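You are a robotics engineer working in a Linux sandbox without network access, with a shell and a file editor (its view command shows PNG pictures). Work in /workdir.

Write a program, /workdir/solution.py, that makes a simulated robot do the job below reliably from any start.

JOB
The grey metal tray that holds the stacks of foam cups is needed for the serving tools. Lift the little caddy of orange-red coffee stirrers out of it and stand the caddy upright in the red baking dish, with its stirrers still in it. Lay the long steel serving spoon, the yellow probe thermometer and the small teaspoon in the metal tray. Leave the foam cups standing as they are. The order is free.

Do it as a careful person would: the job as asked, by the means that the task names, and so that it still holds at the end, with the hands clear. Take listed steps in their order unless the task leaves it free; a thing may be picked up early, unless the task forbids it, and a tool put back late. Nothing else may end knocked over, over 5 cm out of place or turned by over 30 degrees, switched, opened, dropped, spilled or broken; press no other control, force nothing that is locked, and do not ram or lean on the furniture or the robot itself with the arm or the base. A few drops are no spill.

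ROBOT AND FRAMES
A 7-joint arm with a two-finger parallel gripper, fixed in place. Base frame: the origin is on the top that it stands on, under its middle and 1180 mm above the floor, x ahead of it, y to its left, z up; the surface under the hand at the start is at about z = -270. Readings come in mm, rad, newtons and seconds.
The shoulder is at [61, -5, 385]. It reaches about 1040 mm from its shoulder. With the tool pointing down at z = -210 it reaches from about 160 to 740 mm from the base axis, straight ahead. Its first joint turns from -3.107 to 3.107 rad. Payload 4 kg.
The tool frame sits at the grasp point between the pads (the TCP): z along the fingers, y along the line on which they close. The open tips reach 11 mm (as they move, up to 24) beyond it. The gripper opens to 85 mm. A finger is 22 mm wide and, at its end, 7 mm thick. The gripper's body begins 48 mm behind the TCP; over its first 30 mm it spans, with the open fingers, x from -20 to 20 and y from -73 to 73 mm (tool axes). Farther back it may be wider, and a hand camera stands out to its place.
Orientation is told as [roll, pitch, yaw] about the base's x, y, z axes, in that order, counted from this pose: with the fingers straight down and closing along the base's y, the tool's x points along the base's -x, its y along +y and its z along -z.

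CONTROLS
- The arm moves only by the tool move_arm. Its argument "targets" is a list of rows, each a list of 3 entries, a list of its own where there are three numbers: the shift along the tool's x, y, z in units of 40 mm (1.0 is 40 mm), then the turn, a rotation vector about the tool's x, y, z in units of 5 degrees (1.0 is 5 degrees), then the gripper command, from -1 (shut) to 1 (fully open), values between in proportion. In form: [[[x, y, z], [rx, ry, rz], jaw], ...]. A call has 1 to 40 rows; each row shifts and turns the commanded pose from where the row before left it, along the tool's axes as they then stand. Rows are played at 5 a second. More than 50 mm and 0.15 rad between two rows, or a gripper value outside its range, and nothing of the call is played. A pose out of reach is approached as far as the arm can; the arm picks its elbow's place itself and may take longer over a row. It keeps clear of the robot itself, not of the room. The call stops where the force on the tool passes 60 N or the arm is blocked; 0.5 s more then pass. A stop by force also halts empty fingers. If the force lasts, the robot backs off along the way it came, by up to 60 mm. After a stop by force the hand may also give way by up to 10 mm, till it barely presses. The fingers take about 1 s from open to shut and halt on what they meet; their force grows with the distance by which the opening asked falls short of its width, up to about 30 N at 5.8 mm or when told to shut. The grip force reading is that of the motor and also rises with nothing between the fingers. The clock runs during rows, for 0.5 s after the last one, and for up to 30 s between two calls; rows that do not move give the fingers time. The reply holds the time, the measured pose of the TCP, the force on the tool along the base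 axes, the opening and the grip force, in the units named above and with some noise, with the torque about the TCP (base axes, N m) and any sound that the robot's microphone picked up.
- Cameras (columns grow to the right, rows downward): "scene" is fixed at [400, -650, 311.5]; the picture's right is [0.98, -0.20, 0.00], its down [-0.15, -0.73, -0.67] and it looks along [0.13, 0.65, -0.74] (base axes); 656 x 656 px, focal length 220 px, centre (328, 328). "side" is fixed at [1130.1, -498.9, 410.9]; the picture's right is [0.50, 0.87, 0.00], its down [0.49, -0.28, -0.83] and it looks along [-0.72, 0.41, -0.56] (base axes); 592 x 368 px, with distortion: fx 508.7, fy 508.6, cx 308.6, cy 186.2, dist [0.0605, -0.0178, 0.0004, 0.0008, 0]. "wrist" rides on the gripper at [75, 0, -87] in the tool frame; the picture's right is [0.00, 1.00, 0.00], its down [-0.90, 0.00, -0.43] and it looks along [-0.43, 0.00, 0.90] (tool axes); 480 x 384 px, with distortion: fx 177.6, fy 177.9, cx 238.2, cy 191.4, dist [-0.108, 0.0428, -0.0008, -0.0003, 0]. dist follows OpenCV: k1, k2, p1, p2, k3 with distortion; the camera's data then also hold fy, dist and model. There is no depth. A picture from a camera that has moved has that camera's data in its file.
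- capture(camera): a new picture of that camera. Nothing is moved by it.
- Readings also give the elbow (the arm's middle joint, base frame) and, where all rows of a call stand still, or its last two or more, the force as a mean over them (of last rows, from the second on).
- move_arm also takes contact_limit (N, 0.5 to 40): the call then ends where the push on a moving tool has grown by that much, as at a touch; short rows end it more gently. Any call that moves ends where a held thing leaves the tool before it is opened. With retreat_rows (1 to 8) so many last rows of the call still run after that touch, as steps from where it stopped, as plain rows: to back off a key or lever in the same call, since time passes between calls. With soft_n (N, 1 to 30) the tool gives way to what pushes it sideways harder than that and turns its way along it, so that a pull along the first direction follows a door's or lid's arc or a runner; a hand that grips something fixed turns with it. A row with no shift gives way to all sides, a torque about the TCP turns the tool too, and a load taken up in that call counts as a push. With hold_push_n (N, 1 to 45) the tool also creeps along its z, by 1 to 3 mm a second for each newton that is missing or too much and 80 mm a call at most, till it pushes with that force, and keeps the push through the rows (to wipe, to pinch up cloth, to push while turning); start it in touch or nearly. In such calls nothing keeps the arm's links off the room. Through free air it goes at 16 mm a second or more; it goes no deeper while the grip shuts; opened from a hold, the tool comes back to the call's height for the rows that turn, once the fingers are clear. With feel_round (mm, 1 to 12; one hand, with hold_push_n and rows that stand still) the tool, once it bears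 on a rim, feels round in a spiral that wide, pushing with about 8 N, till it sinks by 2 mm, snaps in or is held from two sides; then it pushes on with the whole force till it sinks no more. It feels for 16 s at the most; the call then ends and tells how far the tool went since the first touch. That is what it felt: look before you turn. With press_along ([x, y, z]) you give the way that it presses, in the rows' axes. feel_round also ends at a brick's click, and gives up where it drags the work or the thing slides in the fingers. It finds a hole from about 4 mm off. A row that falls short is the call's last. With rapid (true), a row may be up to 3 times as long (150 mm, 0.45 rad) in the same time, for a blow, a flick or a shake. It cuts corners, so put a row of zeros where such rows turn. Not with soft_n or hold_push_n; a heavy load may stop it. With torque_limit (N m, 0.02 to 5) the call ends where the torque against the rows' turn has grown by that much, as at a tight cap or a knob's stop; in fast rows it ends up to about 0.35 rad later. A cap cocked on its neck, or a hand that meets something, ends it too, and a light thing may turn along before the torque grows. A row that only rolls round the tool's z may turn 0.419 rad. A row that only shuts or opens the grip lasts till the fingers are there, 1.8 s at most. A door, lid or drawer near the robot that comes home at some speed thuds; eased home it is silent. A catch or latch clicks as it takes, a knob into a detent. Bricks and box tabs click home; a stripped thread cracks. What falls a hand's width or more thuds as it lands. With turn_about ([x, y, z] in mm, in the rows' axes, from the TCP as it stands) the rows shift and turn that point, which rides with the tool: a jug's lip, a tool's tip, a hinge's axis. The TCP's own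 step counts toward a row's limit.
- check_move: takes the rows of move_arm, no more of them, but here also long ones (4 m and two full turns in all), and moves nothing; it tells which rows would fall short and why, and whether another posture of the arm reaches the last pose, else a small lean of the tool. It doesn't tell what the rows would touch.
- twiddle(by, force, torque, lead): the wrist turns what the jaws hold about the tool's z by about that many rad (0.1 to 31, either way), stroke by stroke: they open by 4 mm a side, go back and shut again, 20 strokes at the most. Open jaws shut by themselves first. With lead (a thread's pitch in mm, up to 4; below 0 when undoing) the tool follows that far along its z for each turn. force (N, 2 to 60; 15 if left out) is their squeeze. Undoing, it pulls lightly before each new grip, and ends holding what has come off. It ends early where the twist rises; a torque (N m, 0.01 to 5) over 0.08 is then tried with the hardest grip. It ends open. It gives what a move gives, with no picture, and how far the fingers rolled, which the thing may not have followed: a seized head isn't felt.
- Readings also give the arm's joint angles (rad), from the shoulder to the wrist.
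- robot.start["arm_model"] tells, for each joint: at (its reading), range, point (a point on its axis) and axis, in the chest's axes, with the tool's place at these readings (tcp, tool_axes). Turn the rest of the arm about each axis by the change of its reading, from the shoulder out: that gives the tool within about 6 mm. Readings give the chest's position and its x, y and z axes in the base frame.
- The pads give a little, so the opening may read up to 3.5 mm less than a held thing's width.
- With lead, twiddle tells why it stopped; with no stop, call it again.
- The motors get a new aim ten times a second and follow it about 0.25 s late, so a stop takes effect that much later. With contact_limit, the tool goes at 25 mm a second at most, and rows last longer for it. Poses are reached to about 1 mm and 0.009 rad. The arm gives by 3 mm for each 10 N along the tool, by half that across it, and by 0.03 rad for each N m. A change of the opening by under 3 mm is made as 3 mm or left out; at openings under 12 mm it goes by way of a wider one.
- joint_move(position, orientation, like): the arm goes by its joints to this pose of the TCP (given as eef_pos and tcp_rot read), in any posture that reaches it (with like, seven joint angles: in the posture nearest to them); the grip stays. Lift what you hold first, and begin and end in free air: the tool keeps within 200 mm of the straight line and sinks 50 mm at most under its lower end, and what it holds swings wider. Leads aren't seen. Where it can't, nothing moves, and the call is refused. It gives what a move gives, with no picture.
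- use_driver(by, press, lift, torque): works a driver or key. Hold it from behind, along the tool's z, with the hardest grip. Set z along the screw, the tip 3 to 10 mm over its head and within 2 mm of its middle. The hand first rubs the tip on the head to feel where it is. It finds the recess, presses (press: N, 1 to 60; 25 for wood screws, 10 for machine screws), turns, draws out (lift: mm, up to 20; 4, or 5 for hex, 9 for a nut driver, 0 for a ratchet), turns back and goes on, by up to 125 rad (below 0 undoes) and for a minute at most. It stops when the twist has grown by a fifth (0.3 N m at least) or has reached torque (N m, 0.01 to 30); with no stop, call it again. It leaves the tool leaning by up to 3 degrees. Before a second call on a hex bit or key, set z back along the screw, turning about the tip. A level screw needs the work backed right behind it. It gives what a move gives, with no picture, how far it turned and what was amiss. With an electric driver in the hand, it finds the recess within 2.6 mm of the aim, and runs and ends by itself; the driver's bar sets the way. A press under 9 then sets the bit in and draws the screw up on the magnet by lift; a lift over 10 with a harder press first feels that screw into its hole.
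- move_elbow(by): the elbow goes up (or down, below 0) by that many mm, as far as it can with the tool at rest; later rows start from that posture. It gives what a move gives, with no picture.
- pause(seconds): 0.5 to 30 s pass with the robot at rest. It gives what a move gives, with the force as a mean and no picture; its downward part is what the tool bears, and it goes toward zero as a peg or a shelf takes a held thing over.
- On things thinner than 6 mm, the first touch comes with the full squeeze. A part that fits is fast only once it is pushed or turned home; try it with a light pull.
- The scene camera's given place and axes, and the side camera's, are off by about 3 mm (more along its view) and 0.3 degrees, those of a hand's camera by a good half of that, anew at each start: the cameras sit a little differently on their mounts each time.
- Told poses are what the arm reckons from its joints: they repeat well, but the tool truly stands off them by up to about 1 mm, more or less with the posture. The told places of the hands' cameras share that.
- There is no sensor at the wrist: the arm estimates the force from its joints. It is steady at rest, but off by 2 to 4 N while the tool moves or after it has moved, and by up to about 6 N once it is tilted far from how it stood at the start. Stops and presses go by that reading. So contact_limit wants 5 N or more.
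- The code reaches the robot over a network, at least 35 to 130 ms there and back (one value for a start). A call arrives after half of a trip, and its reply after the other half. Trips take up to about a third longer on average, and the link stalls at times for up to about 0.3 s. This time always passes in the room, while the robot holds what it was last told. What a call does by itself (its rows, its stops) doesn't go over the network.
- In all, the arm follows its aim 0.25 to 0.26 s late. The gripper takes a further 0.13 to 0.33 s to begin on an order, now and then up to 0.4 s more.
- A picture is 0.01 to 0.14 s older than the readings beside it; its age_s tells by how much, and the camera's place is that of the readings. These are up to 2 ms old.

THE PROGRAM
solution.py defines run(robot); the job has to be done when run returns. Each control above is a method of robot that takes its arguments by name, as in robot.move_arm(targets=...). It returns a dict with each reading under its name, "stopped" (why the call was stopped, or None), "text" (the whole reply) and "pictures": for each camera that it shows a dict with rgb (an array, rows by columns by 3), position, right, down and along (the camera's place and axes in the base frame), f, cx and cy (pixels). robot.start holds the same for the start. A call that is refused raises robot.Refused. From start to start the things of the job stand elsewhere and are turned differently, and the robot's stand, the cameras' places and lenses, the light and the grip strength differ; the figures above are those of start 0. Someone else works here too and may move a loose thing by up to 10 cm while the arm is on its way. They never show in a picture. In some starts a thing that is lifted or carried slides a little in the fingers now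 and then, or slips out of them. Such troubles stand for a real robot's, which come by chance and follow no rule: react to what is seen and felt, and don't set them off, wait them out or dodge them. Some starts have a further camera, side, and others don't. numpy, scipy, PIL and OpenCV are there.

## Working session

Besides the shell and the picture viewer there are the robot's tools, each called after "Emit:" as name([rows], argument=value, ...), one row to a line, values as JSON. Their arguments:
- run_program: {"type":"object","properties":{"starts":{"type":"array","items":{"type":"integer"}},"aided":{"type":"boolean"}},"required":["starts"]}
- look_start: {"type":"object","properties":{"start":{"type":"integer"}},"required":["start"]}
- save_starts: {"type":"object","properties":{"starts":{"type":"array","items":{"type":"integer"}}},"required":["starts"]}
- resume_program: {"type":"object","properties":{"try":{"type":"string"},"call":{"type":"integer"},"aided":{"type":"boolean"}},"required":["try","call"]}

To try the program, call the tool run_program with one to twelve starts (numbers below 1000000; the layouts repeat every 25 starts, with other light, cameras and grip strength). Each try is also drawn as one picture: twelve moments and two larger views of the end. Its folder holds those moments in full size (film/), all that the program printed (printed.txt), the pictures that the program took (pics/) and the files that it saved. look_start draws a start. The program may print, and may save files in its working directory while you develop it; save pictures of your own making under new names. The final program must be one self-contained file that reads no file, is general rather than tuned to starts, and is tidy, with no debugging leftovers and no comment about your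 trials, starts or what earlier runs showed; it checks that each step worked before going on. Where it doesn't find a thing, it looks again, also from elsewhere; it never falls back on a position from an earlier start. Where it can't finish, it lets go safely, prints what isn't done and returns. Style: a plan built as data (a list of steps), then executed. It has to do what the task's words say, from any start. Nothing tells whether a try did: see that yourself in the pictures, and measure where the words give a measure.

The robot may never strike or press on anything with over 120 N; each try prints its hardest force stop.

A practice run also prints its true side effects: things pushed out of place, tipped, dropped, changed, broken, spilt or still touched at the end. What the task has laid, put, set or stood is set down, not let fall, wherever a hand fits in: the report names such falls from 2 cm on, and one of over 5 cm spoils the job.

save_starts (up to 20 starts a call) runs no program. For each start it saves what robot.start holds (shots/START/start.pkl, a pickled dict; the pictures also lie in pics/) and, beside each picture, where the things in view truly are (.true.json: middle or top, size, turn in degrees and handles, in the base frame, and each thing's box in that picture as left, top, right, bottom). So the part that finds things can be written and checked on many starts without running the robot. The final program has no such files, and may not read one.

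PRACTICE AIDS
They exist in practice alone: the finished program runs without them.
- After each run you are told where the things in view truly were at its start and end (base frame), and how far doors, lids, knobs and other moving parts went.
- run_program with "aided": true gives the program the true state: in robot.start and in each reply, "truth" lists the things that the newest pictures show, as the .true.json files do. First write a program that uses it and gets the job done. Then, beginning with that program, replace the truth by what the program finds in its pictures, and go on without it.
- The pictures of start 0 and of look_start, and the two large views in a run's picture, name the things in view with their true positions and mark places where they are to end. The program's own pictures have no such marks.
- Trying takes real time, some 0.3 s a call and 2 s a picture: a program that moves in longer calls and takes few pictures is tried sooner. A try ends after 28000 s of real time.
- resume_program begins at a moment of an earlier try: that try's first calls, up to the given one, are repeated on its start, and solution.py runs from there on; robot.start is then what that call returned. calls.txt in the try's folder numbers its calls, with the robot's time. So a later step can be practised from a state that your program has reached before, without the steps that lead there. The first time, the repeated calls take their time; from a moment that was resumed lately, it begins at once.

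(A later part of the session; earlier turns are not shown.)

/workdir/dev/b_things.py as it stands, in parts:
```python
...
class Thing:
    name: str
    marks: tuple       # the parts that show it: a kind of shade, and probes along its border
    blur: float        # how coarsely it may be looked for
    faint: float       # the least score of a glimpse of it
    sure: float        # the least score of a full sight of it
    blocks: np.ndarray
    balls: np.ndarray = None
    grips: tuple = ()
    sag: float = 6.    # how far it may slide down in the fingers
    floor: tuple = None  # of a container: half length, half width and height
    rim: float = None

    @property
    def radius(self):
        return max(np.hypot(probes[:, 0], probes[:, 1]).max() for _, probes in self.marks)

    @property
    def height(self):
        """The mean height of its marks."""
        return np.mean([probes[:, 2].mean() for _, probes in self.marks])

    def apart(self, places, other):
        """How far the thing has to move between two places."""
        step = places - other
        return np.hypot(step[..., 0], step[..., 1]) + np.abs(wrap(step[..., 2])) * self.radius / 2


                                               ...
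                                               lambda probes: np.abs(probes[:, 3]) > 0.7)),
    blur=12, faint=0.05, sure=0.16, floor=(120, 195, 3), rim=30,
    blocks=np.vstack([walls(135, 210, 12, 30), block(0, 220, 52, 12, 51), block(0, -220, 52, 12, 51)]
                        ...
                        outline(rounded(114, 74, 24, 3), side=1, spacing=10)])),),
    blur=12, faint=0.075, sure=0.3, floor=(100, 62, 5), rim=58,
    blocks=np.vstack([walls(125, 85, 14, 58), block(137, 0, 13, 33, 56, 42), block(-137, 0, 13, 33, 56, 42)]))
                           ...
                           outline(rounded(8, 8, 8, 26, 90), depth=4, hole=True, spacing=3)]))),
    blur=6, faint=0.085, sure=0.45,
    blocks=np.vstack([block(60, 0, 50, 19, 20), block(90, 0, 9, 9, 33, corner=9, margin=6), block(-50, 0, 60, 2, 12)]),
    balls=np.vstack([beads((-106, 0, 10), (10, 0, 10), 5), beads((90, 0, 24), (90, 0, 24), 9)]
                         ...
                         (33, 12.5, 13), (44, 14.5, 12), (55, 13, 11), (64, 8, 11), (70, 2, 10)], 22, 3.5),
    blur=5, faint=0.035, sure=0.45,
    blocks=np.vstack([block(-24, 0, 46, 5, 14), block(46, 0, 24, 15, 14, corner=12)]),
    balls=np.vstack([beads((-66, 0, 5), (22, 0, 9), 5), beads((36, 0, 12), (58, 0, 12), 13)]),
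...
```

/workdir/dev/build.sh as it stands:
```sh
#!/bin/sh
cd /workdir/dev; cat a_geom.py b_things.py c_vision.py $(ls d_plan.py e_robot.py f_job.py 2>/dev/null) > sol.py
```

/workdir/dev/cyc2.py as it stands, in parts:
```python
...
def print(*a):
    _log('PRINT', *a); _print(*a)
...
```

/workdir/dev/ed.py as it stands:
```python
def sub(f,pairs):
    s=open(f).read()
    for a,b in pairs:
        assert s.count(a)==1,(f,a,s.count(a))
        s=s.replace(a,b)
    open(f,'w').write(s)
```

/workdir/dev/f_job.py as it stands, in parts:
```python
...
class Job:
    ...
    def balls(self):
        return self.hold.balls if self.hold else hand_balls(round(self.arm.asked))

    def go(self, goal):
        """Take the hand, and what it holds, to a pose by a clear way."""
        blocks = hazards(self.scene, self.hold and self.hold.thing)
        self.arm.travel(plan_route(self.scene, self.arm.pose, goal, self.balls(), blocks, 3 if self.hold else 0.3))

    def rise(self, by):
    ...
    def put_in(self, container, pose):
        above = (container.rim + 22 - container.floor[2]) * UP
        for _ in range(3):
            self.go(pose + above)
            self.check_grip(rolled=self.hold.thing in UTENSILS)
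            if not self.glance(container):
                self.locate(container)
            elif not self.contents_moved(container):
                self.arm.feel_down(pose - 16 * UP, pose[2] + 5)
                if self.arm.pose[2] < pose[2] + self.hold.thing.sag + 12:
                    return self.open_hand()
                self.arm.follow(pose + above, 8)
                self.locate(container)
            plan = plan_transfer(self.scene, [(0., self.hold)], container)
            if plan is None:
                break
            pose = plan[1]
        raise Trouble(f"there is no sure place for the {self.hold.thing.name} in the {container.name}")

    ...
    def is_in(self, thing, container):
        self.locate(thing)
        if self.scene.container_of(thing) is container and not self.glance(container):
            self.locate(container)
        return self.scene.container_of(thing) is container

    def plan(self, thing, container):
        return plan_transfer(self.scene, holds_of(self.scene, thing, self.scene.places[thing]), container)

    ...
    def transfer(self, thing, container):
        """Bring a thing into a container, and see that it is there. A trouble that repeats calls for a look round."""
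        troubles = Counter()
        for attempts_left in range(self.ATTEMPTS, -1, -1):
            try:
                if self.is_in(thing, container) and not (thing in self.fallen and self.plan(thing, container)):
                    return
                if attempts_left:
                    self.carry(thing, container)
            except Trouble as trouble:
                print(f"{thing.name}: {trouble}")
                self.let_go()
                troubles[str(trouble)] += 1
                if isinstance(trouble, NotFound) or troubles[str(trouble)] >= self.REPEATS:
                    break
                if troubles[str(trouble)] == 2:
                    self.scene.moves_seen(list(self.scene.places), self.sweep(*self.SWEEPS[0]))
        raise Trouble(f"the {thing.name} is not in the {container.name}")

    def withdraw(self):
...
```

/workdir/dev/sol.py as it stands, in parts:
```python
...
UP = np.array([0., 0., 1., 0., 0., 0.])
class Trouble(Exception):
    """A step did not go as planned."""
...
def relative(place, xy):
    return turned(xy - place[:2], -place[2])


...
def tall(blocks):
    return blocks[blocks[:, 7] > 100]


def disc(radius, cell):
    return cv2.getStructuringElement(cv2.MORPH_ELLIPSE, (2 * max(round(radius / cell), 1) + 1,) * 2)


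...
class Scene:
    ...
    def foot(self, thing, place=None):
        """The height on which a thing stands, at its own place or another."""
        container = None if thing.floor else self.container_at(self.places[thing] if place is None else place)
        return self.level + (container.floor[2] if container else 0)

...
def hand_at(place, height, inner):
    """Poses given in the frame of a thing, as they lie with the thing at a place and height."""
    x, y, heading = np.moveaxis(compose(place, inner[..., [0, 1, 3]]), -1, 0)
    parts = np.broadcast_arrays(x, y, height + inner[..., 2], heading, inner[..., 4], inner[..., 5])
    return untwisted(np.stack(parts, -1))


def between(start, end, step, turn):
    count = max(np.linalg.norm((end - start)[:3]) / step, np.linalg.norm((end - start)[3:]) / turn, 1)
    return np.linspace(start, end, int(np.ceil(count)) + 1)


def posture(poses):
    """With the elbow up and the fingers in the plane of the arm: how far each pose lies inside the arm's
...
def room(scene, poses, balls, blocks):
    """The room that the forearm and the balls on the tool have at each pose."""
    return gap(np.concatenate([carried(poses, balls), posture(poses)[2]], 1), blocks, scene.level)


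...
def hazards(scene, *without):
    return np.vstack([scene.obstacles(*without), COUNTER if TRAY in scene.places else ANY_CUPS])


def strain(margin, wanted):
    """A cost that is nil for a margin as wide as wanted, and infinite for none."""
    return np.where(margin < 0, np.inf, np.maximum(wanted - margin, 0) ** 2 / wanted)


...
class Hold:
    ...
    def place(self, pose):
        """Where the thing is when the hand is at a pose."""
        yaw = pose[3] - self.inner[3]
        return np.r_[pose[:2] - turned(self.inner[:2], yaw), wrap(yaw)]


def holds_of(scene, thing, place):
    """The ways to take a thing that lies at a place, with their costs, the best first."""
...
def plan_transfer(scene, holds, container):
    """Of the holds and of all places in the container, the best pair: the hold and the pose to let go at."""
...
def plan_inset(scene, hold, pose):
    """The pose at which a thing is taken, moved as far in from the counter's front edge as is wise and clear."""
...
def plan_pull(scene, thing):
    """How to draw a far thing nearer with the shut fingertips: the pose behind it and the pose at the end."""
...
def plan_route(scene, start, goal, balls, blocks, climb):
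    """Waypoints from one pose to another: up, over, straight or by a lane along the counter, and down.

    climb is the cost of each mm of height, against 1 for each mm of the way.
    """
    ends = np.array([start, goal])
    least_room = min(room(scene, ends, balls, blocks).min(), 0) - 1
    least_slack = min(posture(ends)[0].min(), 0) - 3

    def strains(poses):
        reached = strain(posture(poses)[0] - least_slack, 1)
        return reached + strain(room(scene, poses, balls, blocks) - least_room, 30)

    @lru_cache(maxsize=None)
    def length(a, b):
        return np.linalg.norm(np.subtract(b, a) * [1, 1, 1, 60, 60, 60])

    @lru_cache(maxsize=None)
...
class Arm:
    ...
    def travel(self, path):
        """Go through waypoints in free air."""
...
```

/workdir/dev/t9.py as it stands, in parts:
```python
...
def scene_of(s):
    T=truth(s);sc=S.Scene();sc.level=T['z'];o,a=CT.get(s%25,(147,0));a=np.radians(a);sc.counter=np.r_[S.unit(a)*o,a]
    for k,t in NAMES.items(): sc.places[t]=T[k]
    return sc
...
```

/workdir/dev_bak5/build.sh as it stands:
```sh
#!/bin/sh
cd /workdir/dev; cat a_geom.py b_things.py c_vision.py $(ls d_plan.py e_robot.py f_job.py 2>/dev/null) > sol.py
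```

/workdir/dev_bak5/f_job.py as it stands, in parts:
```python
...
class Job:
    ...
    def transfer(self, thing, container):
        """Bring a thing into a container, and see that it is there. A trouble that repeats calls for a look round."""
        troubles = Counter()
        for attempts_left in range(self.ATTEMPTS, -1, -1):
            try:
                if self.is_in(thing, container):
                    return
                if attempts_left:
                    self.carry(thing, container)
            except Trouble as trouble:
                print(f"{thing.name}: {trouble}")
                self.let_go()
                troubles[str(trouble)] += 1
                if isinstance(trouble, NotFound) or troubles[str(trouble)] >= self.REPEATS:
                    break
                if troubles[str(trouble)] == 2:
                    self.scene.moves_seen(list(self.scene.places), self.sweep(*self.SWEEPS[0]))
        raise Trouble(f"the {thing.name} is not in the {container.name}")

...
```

```bash
cd /workdir && cp final_v5.py solution.py && for s in 1300 1303 1315 1316; do echo "== $s"; grep -E "PRINT|pick_up" runs/049_start$s/log.txt | cut -c1-110; done; echo; sed -n '/STAGED DROP (68/,+32p' runs/049_start1300/log.txt | cut -c1-130
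```

```text
== 1300
[59 113s] pick_up stirrer caddy (-0 -0 30)(4.71 -0.00 0.00)
[91 162s] pick_up serving spoon (15 0 26)(0.00 -0.00 0.00)
[100 178s] PRINT serving spoon: STAGED DROP (-41 168)
[117 209s] PRINT serving spoon: the serving spoon seems to have slid in the fingers
[138 244s] pick_up serving spoon (15 0 26)(0.00 -0.00 0.00)
[166 292s] pick_up probe thermometer (46 0 26)(3.14 -0.10 0.00)
[171 301s] PRINT probe thermometer: STAGED DROP (68 48)
[187 326s] pick_up probe thermometer (46 0 26)(3.14 -0.10 0.00)
[212 365s] pick_up teaspoon (2 1 27)(0.00 -0.10 -0.07)
[214 368s] PRINT teaspoon: the held thing left the tool; the commanded pose is now the measured one
[229 394s] pick_up teaspoon (2 1 27)(0.00 -0.10 -0.07)
[273 458s] PRINT The job is done.
== 1303
[62 123s] pick_up stirrer caddy (-0 -0 30)(4.71 -0.00 0.00)
[94 172s] pick_up serving spoon (15 0 26)(0.00 -0.00 0.00)
[104 189s] PRINT serving spoon: STAGED DROP (-64 64)
[116 210s] PRINT serving spoon: the serving spoon does not show where it was
[137 248s] pick_up serving spoon (15 0 26)(0.00 -0.00 0.00)
[162 291s] pick_up probe thermometer (53 2 30)(3.14 0.30 0.13)
[169 302s] PRINT probe thermometer: STAGED DROP (70 39)
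[186 330s] pick_up probe thermometer (48 1 26)(3.14 -0.00 0.07)
[214 377s] pick_up teaspoon (2 0 27)(0.00 -0.10 0.00)
[220 389s] PRINT teaspoon: STAGED DROP (38 98)
[412 820s] PRINT teaspoon: the teaspoon is not in sight
[637 1290s] PRINT teaspoon: the teaspoon is not in sight
[642 1302s] PRINT Not done: lay the teaspoon in the tray (the teaspoon is not in the metal tray)
== 1315
[60 109s] pick_up stirrer caddy (-0 -0 30)(4.71 -0.00 0.00)
[92 160s] pick_up serving spoon (15 0 26)(3.14 -0.00 0.00)
[100 174s] PRINT serving spoon: STAGED DROP (37 125)
[118 200s] pick_up serving spoon (15 0 26)(3.14 -0.00 0.00)
[144 241s] pick_up probe thermometer (46 -2 29)(3.14 -0.10 -0.13)
[148 248s] PRINT probe thermometer: STAGED DROP (100 53)
[168 278s] pick_up teaspoon (-2 0 27)(3.14 -0.10 0.00)
[174 289s] PRINT teaspoon: STAGED DROP (-38 37)
[194 326s] pick_up teaspoon (-2 0 27)(3.14 -0.10 0.00)
[237 390s] PRINT The job is done.
== 1316
[55 106s] pick_up stirrer caddy (-0 -0 30)(4.71 -0.00 0.00)
[84 152s] pick_up serving spoon (15 0 26)(0.00 -0.00 0.00)
[93 166s] PRINT serving spoon: STAGED DROP (-59 71)
[111 195s] pick_up serving spoon (15 0 26)(0.00 -0.00 0.00)
[140 244s] pick_up probe thermometer (50 -2 29)(3.14 0.10 -0.13)
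[146 257s] PRINT probe thermometer: STAGED DROP (104 27)
[160 281s] pick_up probe thermometer (48 1 26)(3.14 -0.00 0.07)
[186 321s] pick_up teaspoon (0 0 26)(0.00 -0.00 0.00)
[191 329s] PRINT teaspoon: STAGED DROP (-20 104)
[208 356s] pick_up teaspoon (0 0 26)(0.00 -0.00 0.00)
[246 409s] PRINT The job is done.

[171 301s] PRINT probe thermometer: STAGED DROP (68 48)
[172 303s] move 3  (391 -224 -171)(-1.57 -0.10 -0.00) w 51.9 F (1 -1 -1) q (-0.7 1.4 -0.1 1.7 0.1 0.1 -1.0)  
[173 304s] move 4  (391 -224 -159)(-1.57 -0.10 -0.00) w 51.9 F (1 -1 -2) q (-0.7 1.4 -0.1 1.7 0.1 0.1 -1.0)  
[174 306s] move 4  (390 -223 -114)(-1.57 -0.10 -0.00) w 51.9 F (-0 1 -2) q (-0.7 1.3 -0.1 1.8 0.1 0.1 -1.0)  
[175 308s] hop 0.16 (376 -220 -77)(-1.28 0.00 -0.00) w 51.9 F (-1 1 -0) q (-0.6 1.2 0.0 2.0 0.2 -0.0 -0.9)  
[176 308s] update probe thermometer 1 r 0.59 score 0.59 err (1.2 -0.4 0.4) tz (-256.0, 0) 0.8s 
[178 308s] still_there metal tray 2 r 1.00 score 0.25 err (0.4 -1.3 0.4) tz (-245.0, 0) 0.6s 
[179 313s] move 3  (376 -220 -77)(-1.28 0.00 0.00) w 84.8 F (-1 1 -0) q (-0.6 1.2 0.0 2.0 0.2 -0.0 -0.9)  
[180 315s] hop 0.31 (392 -224 -193)(-1.57 -0.10 0.00) w 84.8 F (-0 0 -0) q (-0.7 1.5 -0.1 1.7 0.1 0.1 -1.0)  
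[181 315s] still_there probe thermometer 1 r 1.00 score 0.59 err (3.3 -1.0 0.3) tz (-256.0, 0) 0.0s 
[182 317s] move 3  (393 -225 -192)(-1.57 -0.10 0.00) w 62.0 F (-0 0 -0) q (-0.7 1.5 -0.1 1.7 0.1 0.1 -1.0)  
[183 321s] move 20 6 (392 -225 -247)(-1.57 -0.10 0.00) w 62.0 F (1 -1 1) q (-0.7 1.6 -0.1 1.6 0.1 0.1 -0.9) stopped in row 16: the
[183 321s] touched 0.8 level -269.4
[184 322s] move 3  (392 -224 -241)(-1.56 -0.10 -0.00) w 62.0 F (-0 -0 -0) q (-0.7 1.6 -0.1 1.6 0.1 0.1 -0.9)  
[185 324s] move 3  (392 -224 -241)(-1.56 -0.10 -0.00) w 37.9 F (-0 0 0) q (-0.7 1.6 -0.1 1.6 0.1 0.1 -0.9)  
[187 326s] move 6  (392 -225 -201)(-1.56 -0.10 0.00) w 37.9 F (1 -0 -1) q (-0.7 1.5 -0.1 1.7 0.1 0.1 -0.9)  
[187 326s] pick_up probe thermometer (46 0 26)(3.14 -0.10 0.00)
[188 328s] hop 0.04 (383 -228 -192)(-1.57 -0.10 0.00) w 37.9 F (0 -0 -1) q (-0.7 1.5 -0.1 1.7 0.1 0.0 -0.9)  
[190 328s] still_there metal tray 2 r 1.00 score 0.24 err (1.3 2.0 0.4) tz (-245.0, 0) 0.5s 
[192 334s] move 18 6 (383 -226 -241)(-1.56 -0.10 0.00) w 37.9 F (-0 -1 1) q (-0.7 1.6 -0.1 1.6 0.1 0.0 -0.9) stopped in row 15: th
[193 336s] move 3  (382 -226 -241)(-1.56 -0.10 0.00) w 51.9 F (-0 -0 1) q (-0.7 1.6 -0.1 1.6 0.1 0.0 -0.9)  
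[194 337s] move 4  (383 -226 -228)(-1.56 -0.10 0.00) w 51.9 F (-1 -2 -1) q (-0.7 1.6 -0.1 1.6 0.1 0.0 -0.9)  
[195 339s] move 4  (383 -226 -184)(-1.56 -0.10 0.00) w 51.9 F (0 -1 -0) q (-0.7 1.4 -0.1 1.7 0.1 0.0 -0.9)  
[196 341s] hop 0.28 (369 -222 -76)(-1.30 0.00 0.00) w 51.9 F (-0 -0 1) q (-0.6 1.2 0.0 2.0 0.1 -0.0 -0.8)  
[197 341s] update probe thermometer 1 r 0.58 score 0.58 err (1.0 1.1 -1.4) tz (-256.0, 0) 0.7s 
[199 341s] still_there metal tray 2 r 1.00 score 0.27 err (-1.7 -2.2 -0.0) tz (-245.0, 0) 0.6s 
[200 344s] hop 0.20 (422 -163 -76)(-1.28 0.00 0.00) w 51.9 F (0 -1 -0) q (-0.4 1.2 0.0 1.9 0.0 0.0 -0.9)  
[201 346s] hop 0.18 (476 -104 -77)(-1.24 -0.00 0.00) w 51.9 F (-0 -1 0) q (-0.2 1.2 0.0 1.8 -0.0 0.1 -1.0)  
[202 346s] update teaspoon 1 r 0.60 score 0.60 err (0.4 -0.1 0.3) tz (-263.0, 0) 3.3s 
[203 352s] move 3  (476 -104 -77)(-1.24 -0.00 0.00) w 84.8 F (-0 -1 0) q (-0.2 1.2 0.0 1.8 -0.0 0.1 -1.0)  
[204 353s] hop 0.21 (485 -130 -144)(-1.38 -0.05 -0.04) w 84.8 F (0 -0 0) q (-0.3 1.4 -0.0 1.6 -0.1 0.2 -1.0)  
[205 355s] hop 0.26 (495 -156 -210)(-1.51 -0.10 -0.07) w 84.8 F (-1 -0 1) q (-0.4 1.5 -0.0 1.4 -0.0 0.4 -1.1)  
[206 355s] still_there teaspoon 1 r 1.00 score 0.41 err (0.9 1.1 -0.3) tz (-263.0, 0) 0.0s 
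```

```bash
cd /workdir/dev && grep -n "rim" *_*.py && python3 - <<'E'
from ed import sub
sub('b_things.py',[
("""    floor: tuple = None  # of a container: half length, half width and height
    rim: float = None
""","""    climb: float = 3.  # the cost of each mm of height at which it is carried
    floor: tuple = None  # of a container: half length, half width and height
    hover: float = None  # the height over that floor from which things are let down
"""),
("floor=(120, 195, 3), rim=30,","floor=(120, 195, 3), hover=43,"),
("floor=(100, 62, 5), rim=58,","floor=(100, 62, 5), hover=75,"),
("    blur=6, faint=0.085, sure=0.45,\n","    blur=6, faint=0.085, sure=0.45, climb=20,\n"),
("    blur=5, faint=0.035, sure=0.45,\n","    blur=5, faint=0.035, sure=0.45, climb=20,\n"),
])
sub('f_job.py',[
("""        blocks = hazards(self.scene, self.hold and self.hold.thing)
        self.arm.travel(plan_route(self.scene, self.arm.pose, goal, self.balls(), blocks, 3 if self.hold else 0.3))
""","""        blocks, climb = hazards(self.scene, self.hold and self.hold.thing), self.hold.thing.climb if self.hold else 0.3
        self.arm.travel(plan_route(self.scene, self.arm.pose, goal, self.balls(), blocks, climb))
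"""),
("""        above = (container.rim + 22 - container.floor[2]) * UP
""","""        above = container.hover * UP
"""),
("""                if self.is_in(thing, container) and not (thing in self.fallen and self.plan(thing, container)):
                    return
""","""                if self.is_in(thing, container):
                    if thing not in self.fallen:
                        return
                    if not self.plan(thing, container):
                        break
"""),
("""        raise Trouble(f"the {thing.name} is not in the {container.name}")
""","""        if thing in self.fallen:
            raise Trouble(f"the {thing.name} slipped and lies where it fell")
        raise Trouble(f"the {thing.name} is not seen in the {container.name}")
"""),
('''"""Bring a thing into a container, and see that it is there. A trouble that repeats calls for a look round."""''',
 '''"""Set a thing down in a container, and see that it is there. A trouble that repeats calls for a look round."""'''),
])
E
sh build.sh; cat > t23.py <<'E'
# carry heights, room and edge distance for the small utensils
from t9 import *
from multiprocessing import Pool
def one(s):
    sc=scene_of(s);line=f'{s:2d}'
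    for th,co in ((S.CADDY,S.DISH),(S.SERVING_SPOON,S.TRAY),(S.THERMOMETER,S.TRAY),(S.TEASPOON,S.TRAY)):
      for k in range(5):
        P=S.plan_transfer(sc,S.holds_of(sc,th,sc.places[th]),co)
        if P: break
        sc.places[th]=S.plan_pull(sc,th)[2]
      hold,pose=P;g=S.hand_at(sc.places[th],sc.foot(th),hold.inner);g2=S.plan_inset(sc,hold,g)
      if th is not S.CADDY:
        H=S.hazards(sc,th);r=S.plan_route(sc,g2+40*S.UP,pose+co.hover*S.UP,hold.balls,H,th.climb)
        pts=np.vstack([g2+40*S.UP,r]);path=np.vstack([S.between(a,b,5,.05) for a,b in zip(pts,pts[1:])])
        xy=np.array([hold.place(p)[:2] for p in path]);h=path[:,2]-pose[2]
        edge=S.COUNTER_DEPTH-S.relative(sc.counter,xy)[...,0]
        line+=' | %4d h %3.0f room %3.0f tall %3.0f edge %3.0f'%(5*len(path),h.max(),S.room(sc,path,hold.balls,H).min(),S.room(sc,path,hold.balls,S.tall(H)).min(),edge.min())
      sc.places[th]=hold.place(pose)
    return line
with Pool(2) as p:
    for l in p.imap(one,range(25)): print(l,flush=True)
E
time python3 t23.py
```

```text
b_things.py:65:    rim: float = None
b_things.py:88:    blur=12, faint=0.05, sure=0.16, floor=(120, 195, 3), rim=30,
b_things.py:96:    blur=12, faint=0.075, sure=0.3, floor=(100, 62, 5), rim=58,
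f_job.py:192:        above = (container.rim + 22 - container.floor[2]) * UP
probe3_full.py:209:    rim: float = None
probe3_full.py:232:    blur=12, faint=0.05, sure=0.16, floor=(120, 195, 3), rim=30,
probe3_full.py:240:    blur=12, faint=0.075, sure=0.3, floor=(100, 62, 5), rim=58,
probe3_full.py:1396:        above = (container.rim + 22 - container.floor[2]) * UP
 0 |  865 h  95 room  16 tall  16 edge 317 |  305 h  43 room   7 tall  22 edge 102 |  230 h  43 room   1 tall  61 edge 236
 1 |  645 h  94 room -11 tall -11 edge 412 |  395 h  43 room   5 tall  31 edge 119 |  365 h  43 room   4 tall  68 edge 110
 2 |  705 h  96 room  17 tall  17 edge 237 |  315 h  43 room   5 tall  40 edge 137 |  350 h  43 room   3 tall  18 edge 187
 3 |  870 h  96 room  16 tall  16 edge 239 |  365 h  43 room   5 tall  18 edge 102 |  500 h  43 room  -0 tall  61 edge 138
 4 |  750 h  49 room -13 tall -13 edge 100 |  325 h  43 room   6 tall  10 edge 103 |  305 h  43 room   4 tall  25 edge 197
 5 |  795 h  96 room  16 tall  16 edge 201 |  220 h  43 room   5 tall  13 edge 196 |  375 h  49 room   6 tall  51 edge 108
 6 |  665 h  71 room  14 tall  16 edge 380 |  250 h  43 room   7 tall  20 edge 150 |  350 h  43 room   0 tall  61 edge 103
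 7 |  630 h  96 room  19 tall  19 edge 256 |  555 h  43 room   5 tall  10 edge 111 |  295 h  43 room   5 tall  19 edge 106
 8 |  715 h  96 room  18 tall  19 edge 347 |  410 h  43 room   6 tall  17 edge 100 |  150 h  43 room   4 tall  18 edge 211
 9 |  720 h  96 room  19 tall  19 edge 194 |  255 h  43 room   7 tall  23 edge 120 |  410 h  43 room   5 tall  20 edge 101
10 |  740 h  69 room  19 tall  19 edge 122 |  385 h  43 room   4 tall  19 edge 138 |  355 h  43 room   5 tall  96 edge 100
11 |  870 h  95 room  16 tall  16 edge 128 |  185 h  43 room   6 tall  19 edge 204 |  365 h  43 room   5 tall  52 edge 106
12 |  700 h  95 room -10 tall -10 edge 404 |  465 h  43 room   6 tall  17 edge  94 |  250 h  43 room   5 tall  19 edge 171
13 | 1090 h  96 room   8 tall   8 edge 183 |  415 h  43 room   3 tall  15 edge 109 |  410 h  43 room   6 tall  19 edge 104
14 | 1245 h 130 room  16 tall  16 edge 116 |  615 h  72 room   6 tall   6 edge 108 |  440 h  43 room   5 tall  16 edge  85
15 |  735 h  96 room  18 tall  19 edge 269 |  240 h  43 room   7 tall  25 edge 171 |  365 h  43 room   3 tall  17 edge 220
16 |  700 h  96 room  16 tall  16 edge 239 |  385 h  43 room   4 tall   7 edge 103 |  240 h  43 room   1 tall  61 edge 222
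17 |  790 h  95 room  16 tall  16 edge 375 |  320 h  43 room   7 tall  22 edge 109 |  275 h  43 room  -0 tall   4 edge 222
18 |  770 h  95 room  16 tall  16 edge 316 |  305 h  43 room   7 tall  16 edge 103 |  400 h  43 room   3 tall  61 edge 117
19 | 1200 h  96 room  19 tall  19 edge 184 |  265 h  43 room   2 tall   2 edge 147 |  425 h  43 room   4 tall  16 edge 100
20 |  905 h  96 room  16 tall  16 edge 129 |  270 h  43 room   7 tall  20 edge 108 |  450 h  43 room   0 tall  53 edge 107
21 |  605 h  67 room  11 tall  12 edge 367 |  480 h  43 room   4 tall  13 edge 104 |  215 h  43 room   4 tall  21 edge 203
22 |  795 h  96 room  19 tall  19 edge 132 |  545 h 130 room   7 tall   7 edge 129 |  370 h  43 room   7 tall  19 edge 106
23 |  785 h  96 room  16 tall  16 edge 146 |  490 h  43 room   5 tall  15 edge  90 |  365 h  43 room   5 tall  53 edge 100
24 | 1045 h  69 room   7 tall   7 edge 101 |  235 h  43 room   6 tall   9 edge 124 |  575 h  43 room   3 tall  22 edge 143
real	1m29.776s
user	2m45.022s
sys	0m0.763s
```

```bash
cd /workdir/dev && python3 - <<'E'
from ed import sub
sub('d_plan.py',[
("""        reached = strain(posture(poses)[0] - least_slack, 1)
        return reached + strain(room(scene, poses, balls, blocks) - least_room, 30)
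""","""        reached = strain(posture(poses)[0] - least_slack, 1)
        return reached + sum(strain(room(scene, poses, balls, kind) - least_room, 30) for kind in kinds)
"""),
("""    least_slack = min(posture(ends)[0].min(), 0) - 3
""","""    least_slack = min(posture(ends)[0].min(), 0) - 3
    kinds = tall(blocks), low(blocks)   # weighed apart, so that skimming a rim is no excuse for skimming a cup
"""),
])
sub('c_vision.py',[
("""def disc(radius, cell):""","""def low(blocks):
    return blocks[blocks[:, 7] <= 100]


def disc(radius, cell):"""),
])
E
sh build.sh; grep -n "\blow\b" sol.py | head -20; time python3 t23.py
```

```text
38:def ramp(value, low, high):
39:    return np.clip((value - low) / (high - low), 0, 1)
324:        low, high = np.percentile(whiteness, [70, 92])
325:        self.rgb = rgb / np.maximum(np.median(pixels[(whiteness >= low) & (whiteness <= high)], 0), 1)
409:def low(blocks):
1060:    kinds = tall(blocks), low(blocks)   # weighed apart, so that skimming a rim is no excuse for skimming a cup
1168:        From another posture that would swing the hand about, so low down it then goes straight instead.
 0 |  865 h  95 room  16 tall  16 edge 317 |  305 h  43 room   7 tall  22 edge 102 |  230 h  43 room   1 tall  61 edge 236
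 1 |  645 h  94 room -11 tall -11 edge 412 |  395 h  43 room   5 tall  31 edge 119 |  365 h  43 room   4 tall  68 edge 110
 2 |  705 h  96 room  17 tall  17 edge 237 |  315 h  43 room   5 tall  40 edge 137 |  350 h  43 room   3 tall  18 edge 187
 3 |  870 h  96 room  16 tall  16 edge 239 |  365 h  43 room   5 tall  18 edge 102 |  500 h  43 room  -0 tall  61 edge 138
 4 |  750 h  49 room -13 tall -13 edge 100 |  325 h  43 room   6 tall  10 edge 103 |  305 h  43 room   4 tall  25 edge 197
 5 |  795 h  96 room  16 tall  16 edge 201 |  235 h  43 room   5 tall  18 edge 196 |  375 h  49 room   6 tall  51 edge 108
 6 |  665 h  71 room  14 tall  16 edge 380 |  250 h  43 room   7 tall  20 edge 150 |  350 h  43 room   0 tall  61 edge 103
 7 |  630 h  96 room  19 tall  19 edge 256 |  435 h  49 room  12 tall  12 edge 111 |  295 h  43 room   5 tall  19 edge 106
 8 |  715 h  96 room  18 tall  19 edge 347 |  410 h  43 room   6 tall  17 edge 100 |  150 h  43 room   4 tall  18 edge 211
 9 |  720 h  96 room  19 tall  19 edge 194 |  255 h  43 room   7 tall  23 edge 120 |  410 h  43 room   5 tall  20 edge 101
10 |  740 h  69 room  19 tall  19 edge 122 |  385 h  43 room   4 tall  19 edge 138 |  355 h  43 room   5 tall  96 edge 100
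11 |  870 h  95 room  16 tall  16 edge 128 |  185 h  43 room   6 tall  19 edge 204 |  365 h  43 room   5 tall  52 edge 106
12 |  700 h  95 room -10 tall -10 edge 404 |  465 h  43 room   6 tall  17 edge  94 |  250 h  43 room   5 tall  19 edge 171
13 | 1090 h  96 room   8 tall   8 edge 183 |  415 h  43 room   3 tall  15 edge 109 |  410 h  43 room   6 tall  19 edge 104
14 | 1245 h 130 room  16 tall  16 edge 116 |  615 h  72 room   6 tall   6 edge 108 |  440 h  43 room   5 tall  16 edge  85
15 |  735 h  96 room  18 tall  19 edge 269 |  240 h  43 room   7 tall  25 edge 171 |  365 h  43 room   3 tall  17 edge 220
16 |  700 h  96 room  16 tall  16 edge 239 |  375 h  43 room   3 tall  18 edge 103 |  240 h  43 room   1 tall  61 edge 222
17 |  790 h  95 room  16 tall  16 edge 375 |  320 h  43 room   7 tall  22 edge 109 |  340 h  43 room  -1 tall  18 edge 222
18 |  770 h  95 room  16 tall  16 edge 316 |  315 h  43 room   5 tall  20 edge 103 |  400 h  43 room   3 tall  61 edge 117
19 | 1200 h  96 room  19 tall  19 edge 184 |  295 h  43 room   5 tall  31 edge 147 |  425 h  43 room   4 tall  16 edge 100
20 |  905 h  96 room  16 tall  16 edge 129 |  270 h  43 room   7 tall  20 edge 108 |  450 h  43 room   0 tall  53 edge 107
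21 |  605 h  67 room  11 tall  12 edge 367 |  480 h  43 room   4 tall  13 edge 104 |  215 h  43 room   4 tall  21 edge 203
22 |  795 h  96 room  19 tall  19 edge 132 |  545 h 130 room   7 tall   7 edge 129 |  370 h  43 room   7 tall  19 edge 106
23 |  785 h  96 room  16 tall  16 edge 146 |  490 h  43 room   5 tall  15 edge  90 |  365 h  43 room   5 tall  53 edge 100
24 | 1045 h  69 room   7 tall   7 edge 101 |  255 h  43 room   4 tall  23 edge 124 |  575 h  43 room   3 tall  22 edge 143
real	1m37.145s
user	3m2.150s
sys	0m0.682s
```

```bash
cd /workdir/dev && python3 - <<'E'
from ed import sub
sub('d_plan.py',[("kinds = tall(blocks), low(blocks)   # weighed apart, so that skimming a rim is no excuse for skimming a cup","kinds = tall(blocks), short(blocks)   # weighed apart, so that a close rim does not hide the cost of a close cup")])
sub('c_vision.py',[("def low(blocks):","def short(blocks):")])
sub('f_job.py',[('slipped and lies where it fell")','slipped from the fingers and was not set down again")')])
E
sh build.sh && cp sol.py ../solution.py && cp sol.py ../final_v6.py && cd .. && python3 -c "import solution" && awk 'length>120{print FILENAME": "FNR" too long"}' solution.py; python3 -m pyflakes solution.py 2>&1 | head -3; diff final_v5.py solution.py; rm -rf __pycache__
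```

```text
python3.13: No module named pyflakes
207a208
>     climb: float = 3.  # the cost of each mm of height at which it is carried
209c210
<     rim: float = None
---
>     hover: float = None  # the height over that floor from which things are let down
232c233
<     blur=12, faint=0.05, sure=0.16, floor=(120, 195, 3), rim=30,
---
>     blur=12, faint=0.05, sure=0.16, floor=(120, 195, 3), hover=43,
240c241
<     blur=12, faint=0.075, sure=0.3, floor=(100, 62, 5), rim=58,
---
>     blur=12, faint=0.075, sure=0.3, floor=(100, 62, 5), hover=75,
273c274
<     blur=6, faint=0.085, sure=0.45,
---
>     blur=6, faint=0.085, sure=0.45, climb=20,
283c284
<     blur=5, faint=0.035, sure=0.45,
---
>     blur=5, faint=0.035, sure=0.45, climb=20,
407a409,412
> def short(blocks):
>     return blocks[blocks[:, 7] <= 100]
> 
> 
1054a1060
>     kinds = tall(blocks), short(blocks)   # weighed apart, so that a close rim does not hide the cost of a close cup
1058c1064
<         return reached + strain(room(scene, poses, balls, blocks) - least_room, 30)
---
>         return reached + sum(strain(room(scene, poses, balls, kind) - least_room, 30) for kind in kinds)
1219a1226
>         self.fallen = set()       # the things that have slipped out of the fingers and not been set down since
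1228,1229c1235,1236
<         blocks = hazards(self.scene, self.hold and self.hold.thing)
<         self.arm.travel(plan_route(self.scene, self.arm.pose, goal, self.balls(), blocks, 3 if self.hold else 0.3))
---
>         blocks, climb = hazards(self.scene, self.hold and self.hold.thing), self.hold.thing.climb if self.hold else 0.3
>         self.arm.travel(plan_route(self.scene, self.arm.pose, goal, self.balls(), blocks, climb))
1396c1403
<         above = (container.rim + 22 - container.floor[2]) * UP
---
>         above = container.hover * UP
1415a1423
>         self.fallen = self.fallen - {hold.thing} if self.arm.opening > 1 else self.fallen | {hold.thing}
1449a1458,1460
>     def plan(self, thing, container):
>         return plan_transfer(self.scene, holds_of(self.scene, thing, self.scene.places[thing]), container)
> 
1451,1452c1462
<         scene = self.scene
<         plan = plan_transfer(scene, holds_of(scene, thing, scene.places[thing]), container)
---
>         scene, plan = self.scene, self.plan(thing, container)
1462c1472
<         """Bring a thing into a container, and see that it is there. A trouble that repeats calls for a look round."""
---
>         """Set a thing down in a container, and see that it is there. A trouble that repeats calls for a look round."""
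1467c1477,1480
<                     return
---
>                     if thing not in self.fallen:
>                         return
>                     if not self.plan(thing, container):
>                         break
1478c1491,1493
<         raise Trouble(f"the {thing.name} is not in the {container.name}")
---
>         if thing in self.fallen:
>             raise Trouble(f"the {thing.name} slipped from the fingers and was not set down again")
>         raise Trouble(f"the {thing.name} is not seen in the {container.name}")
```

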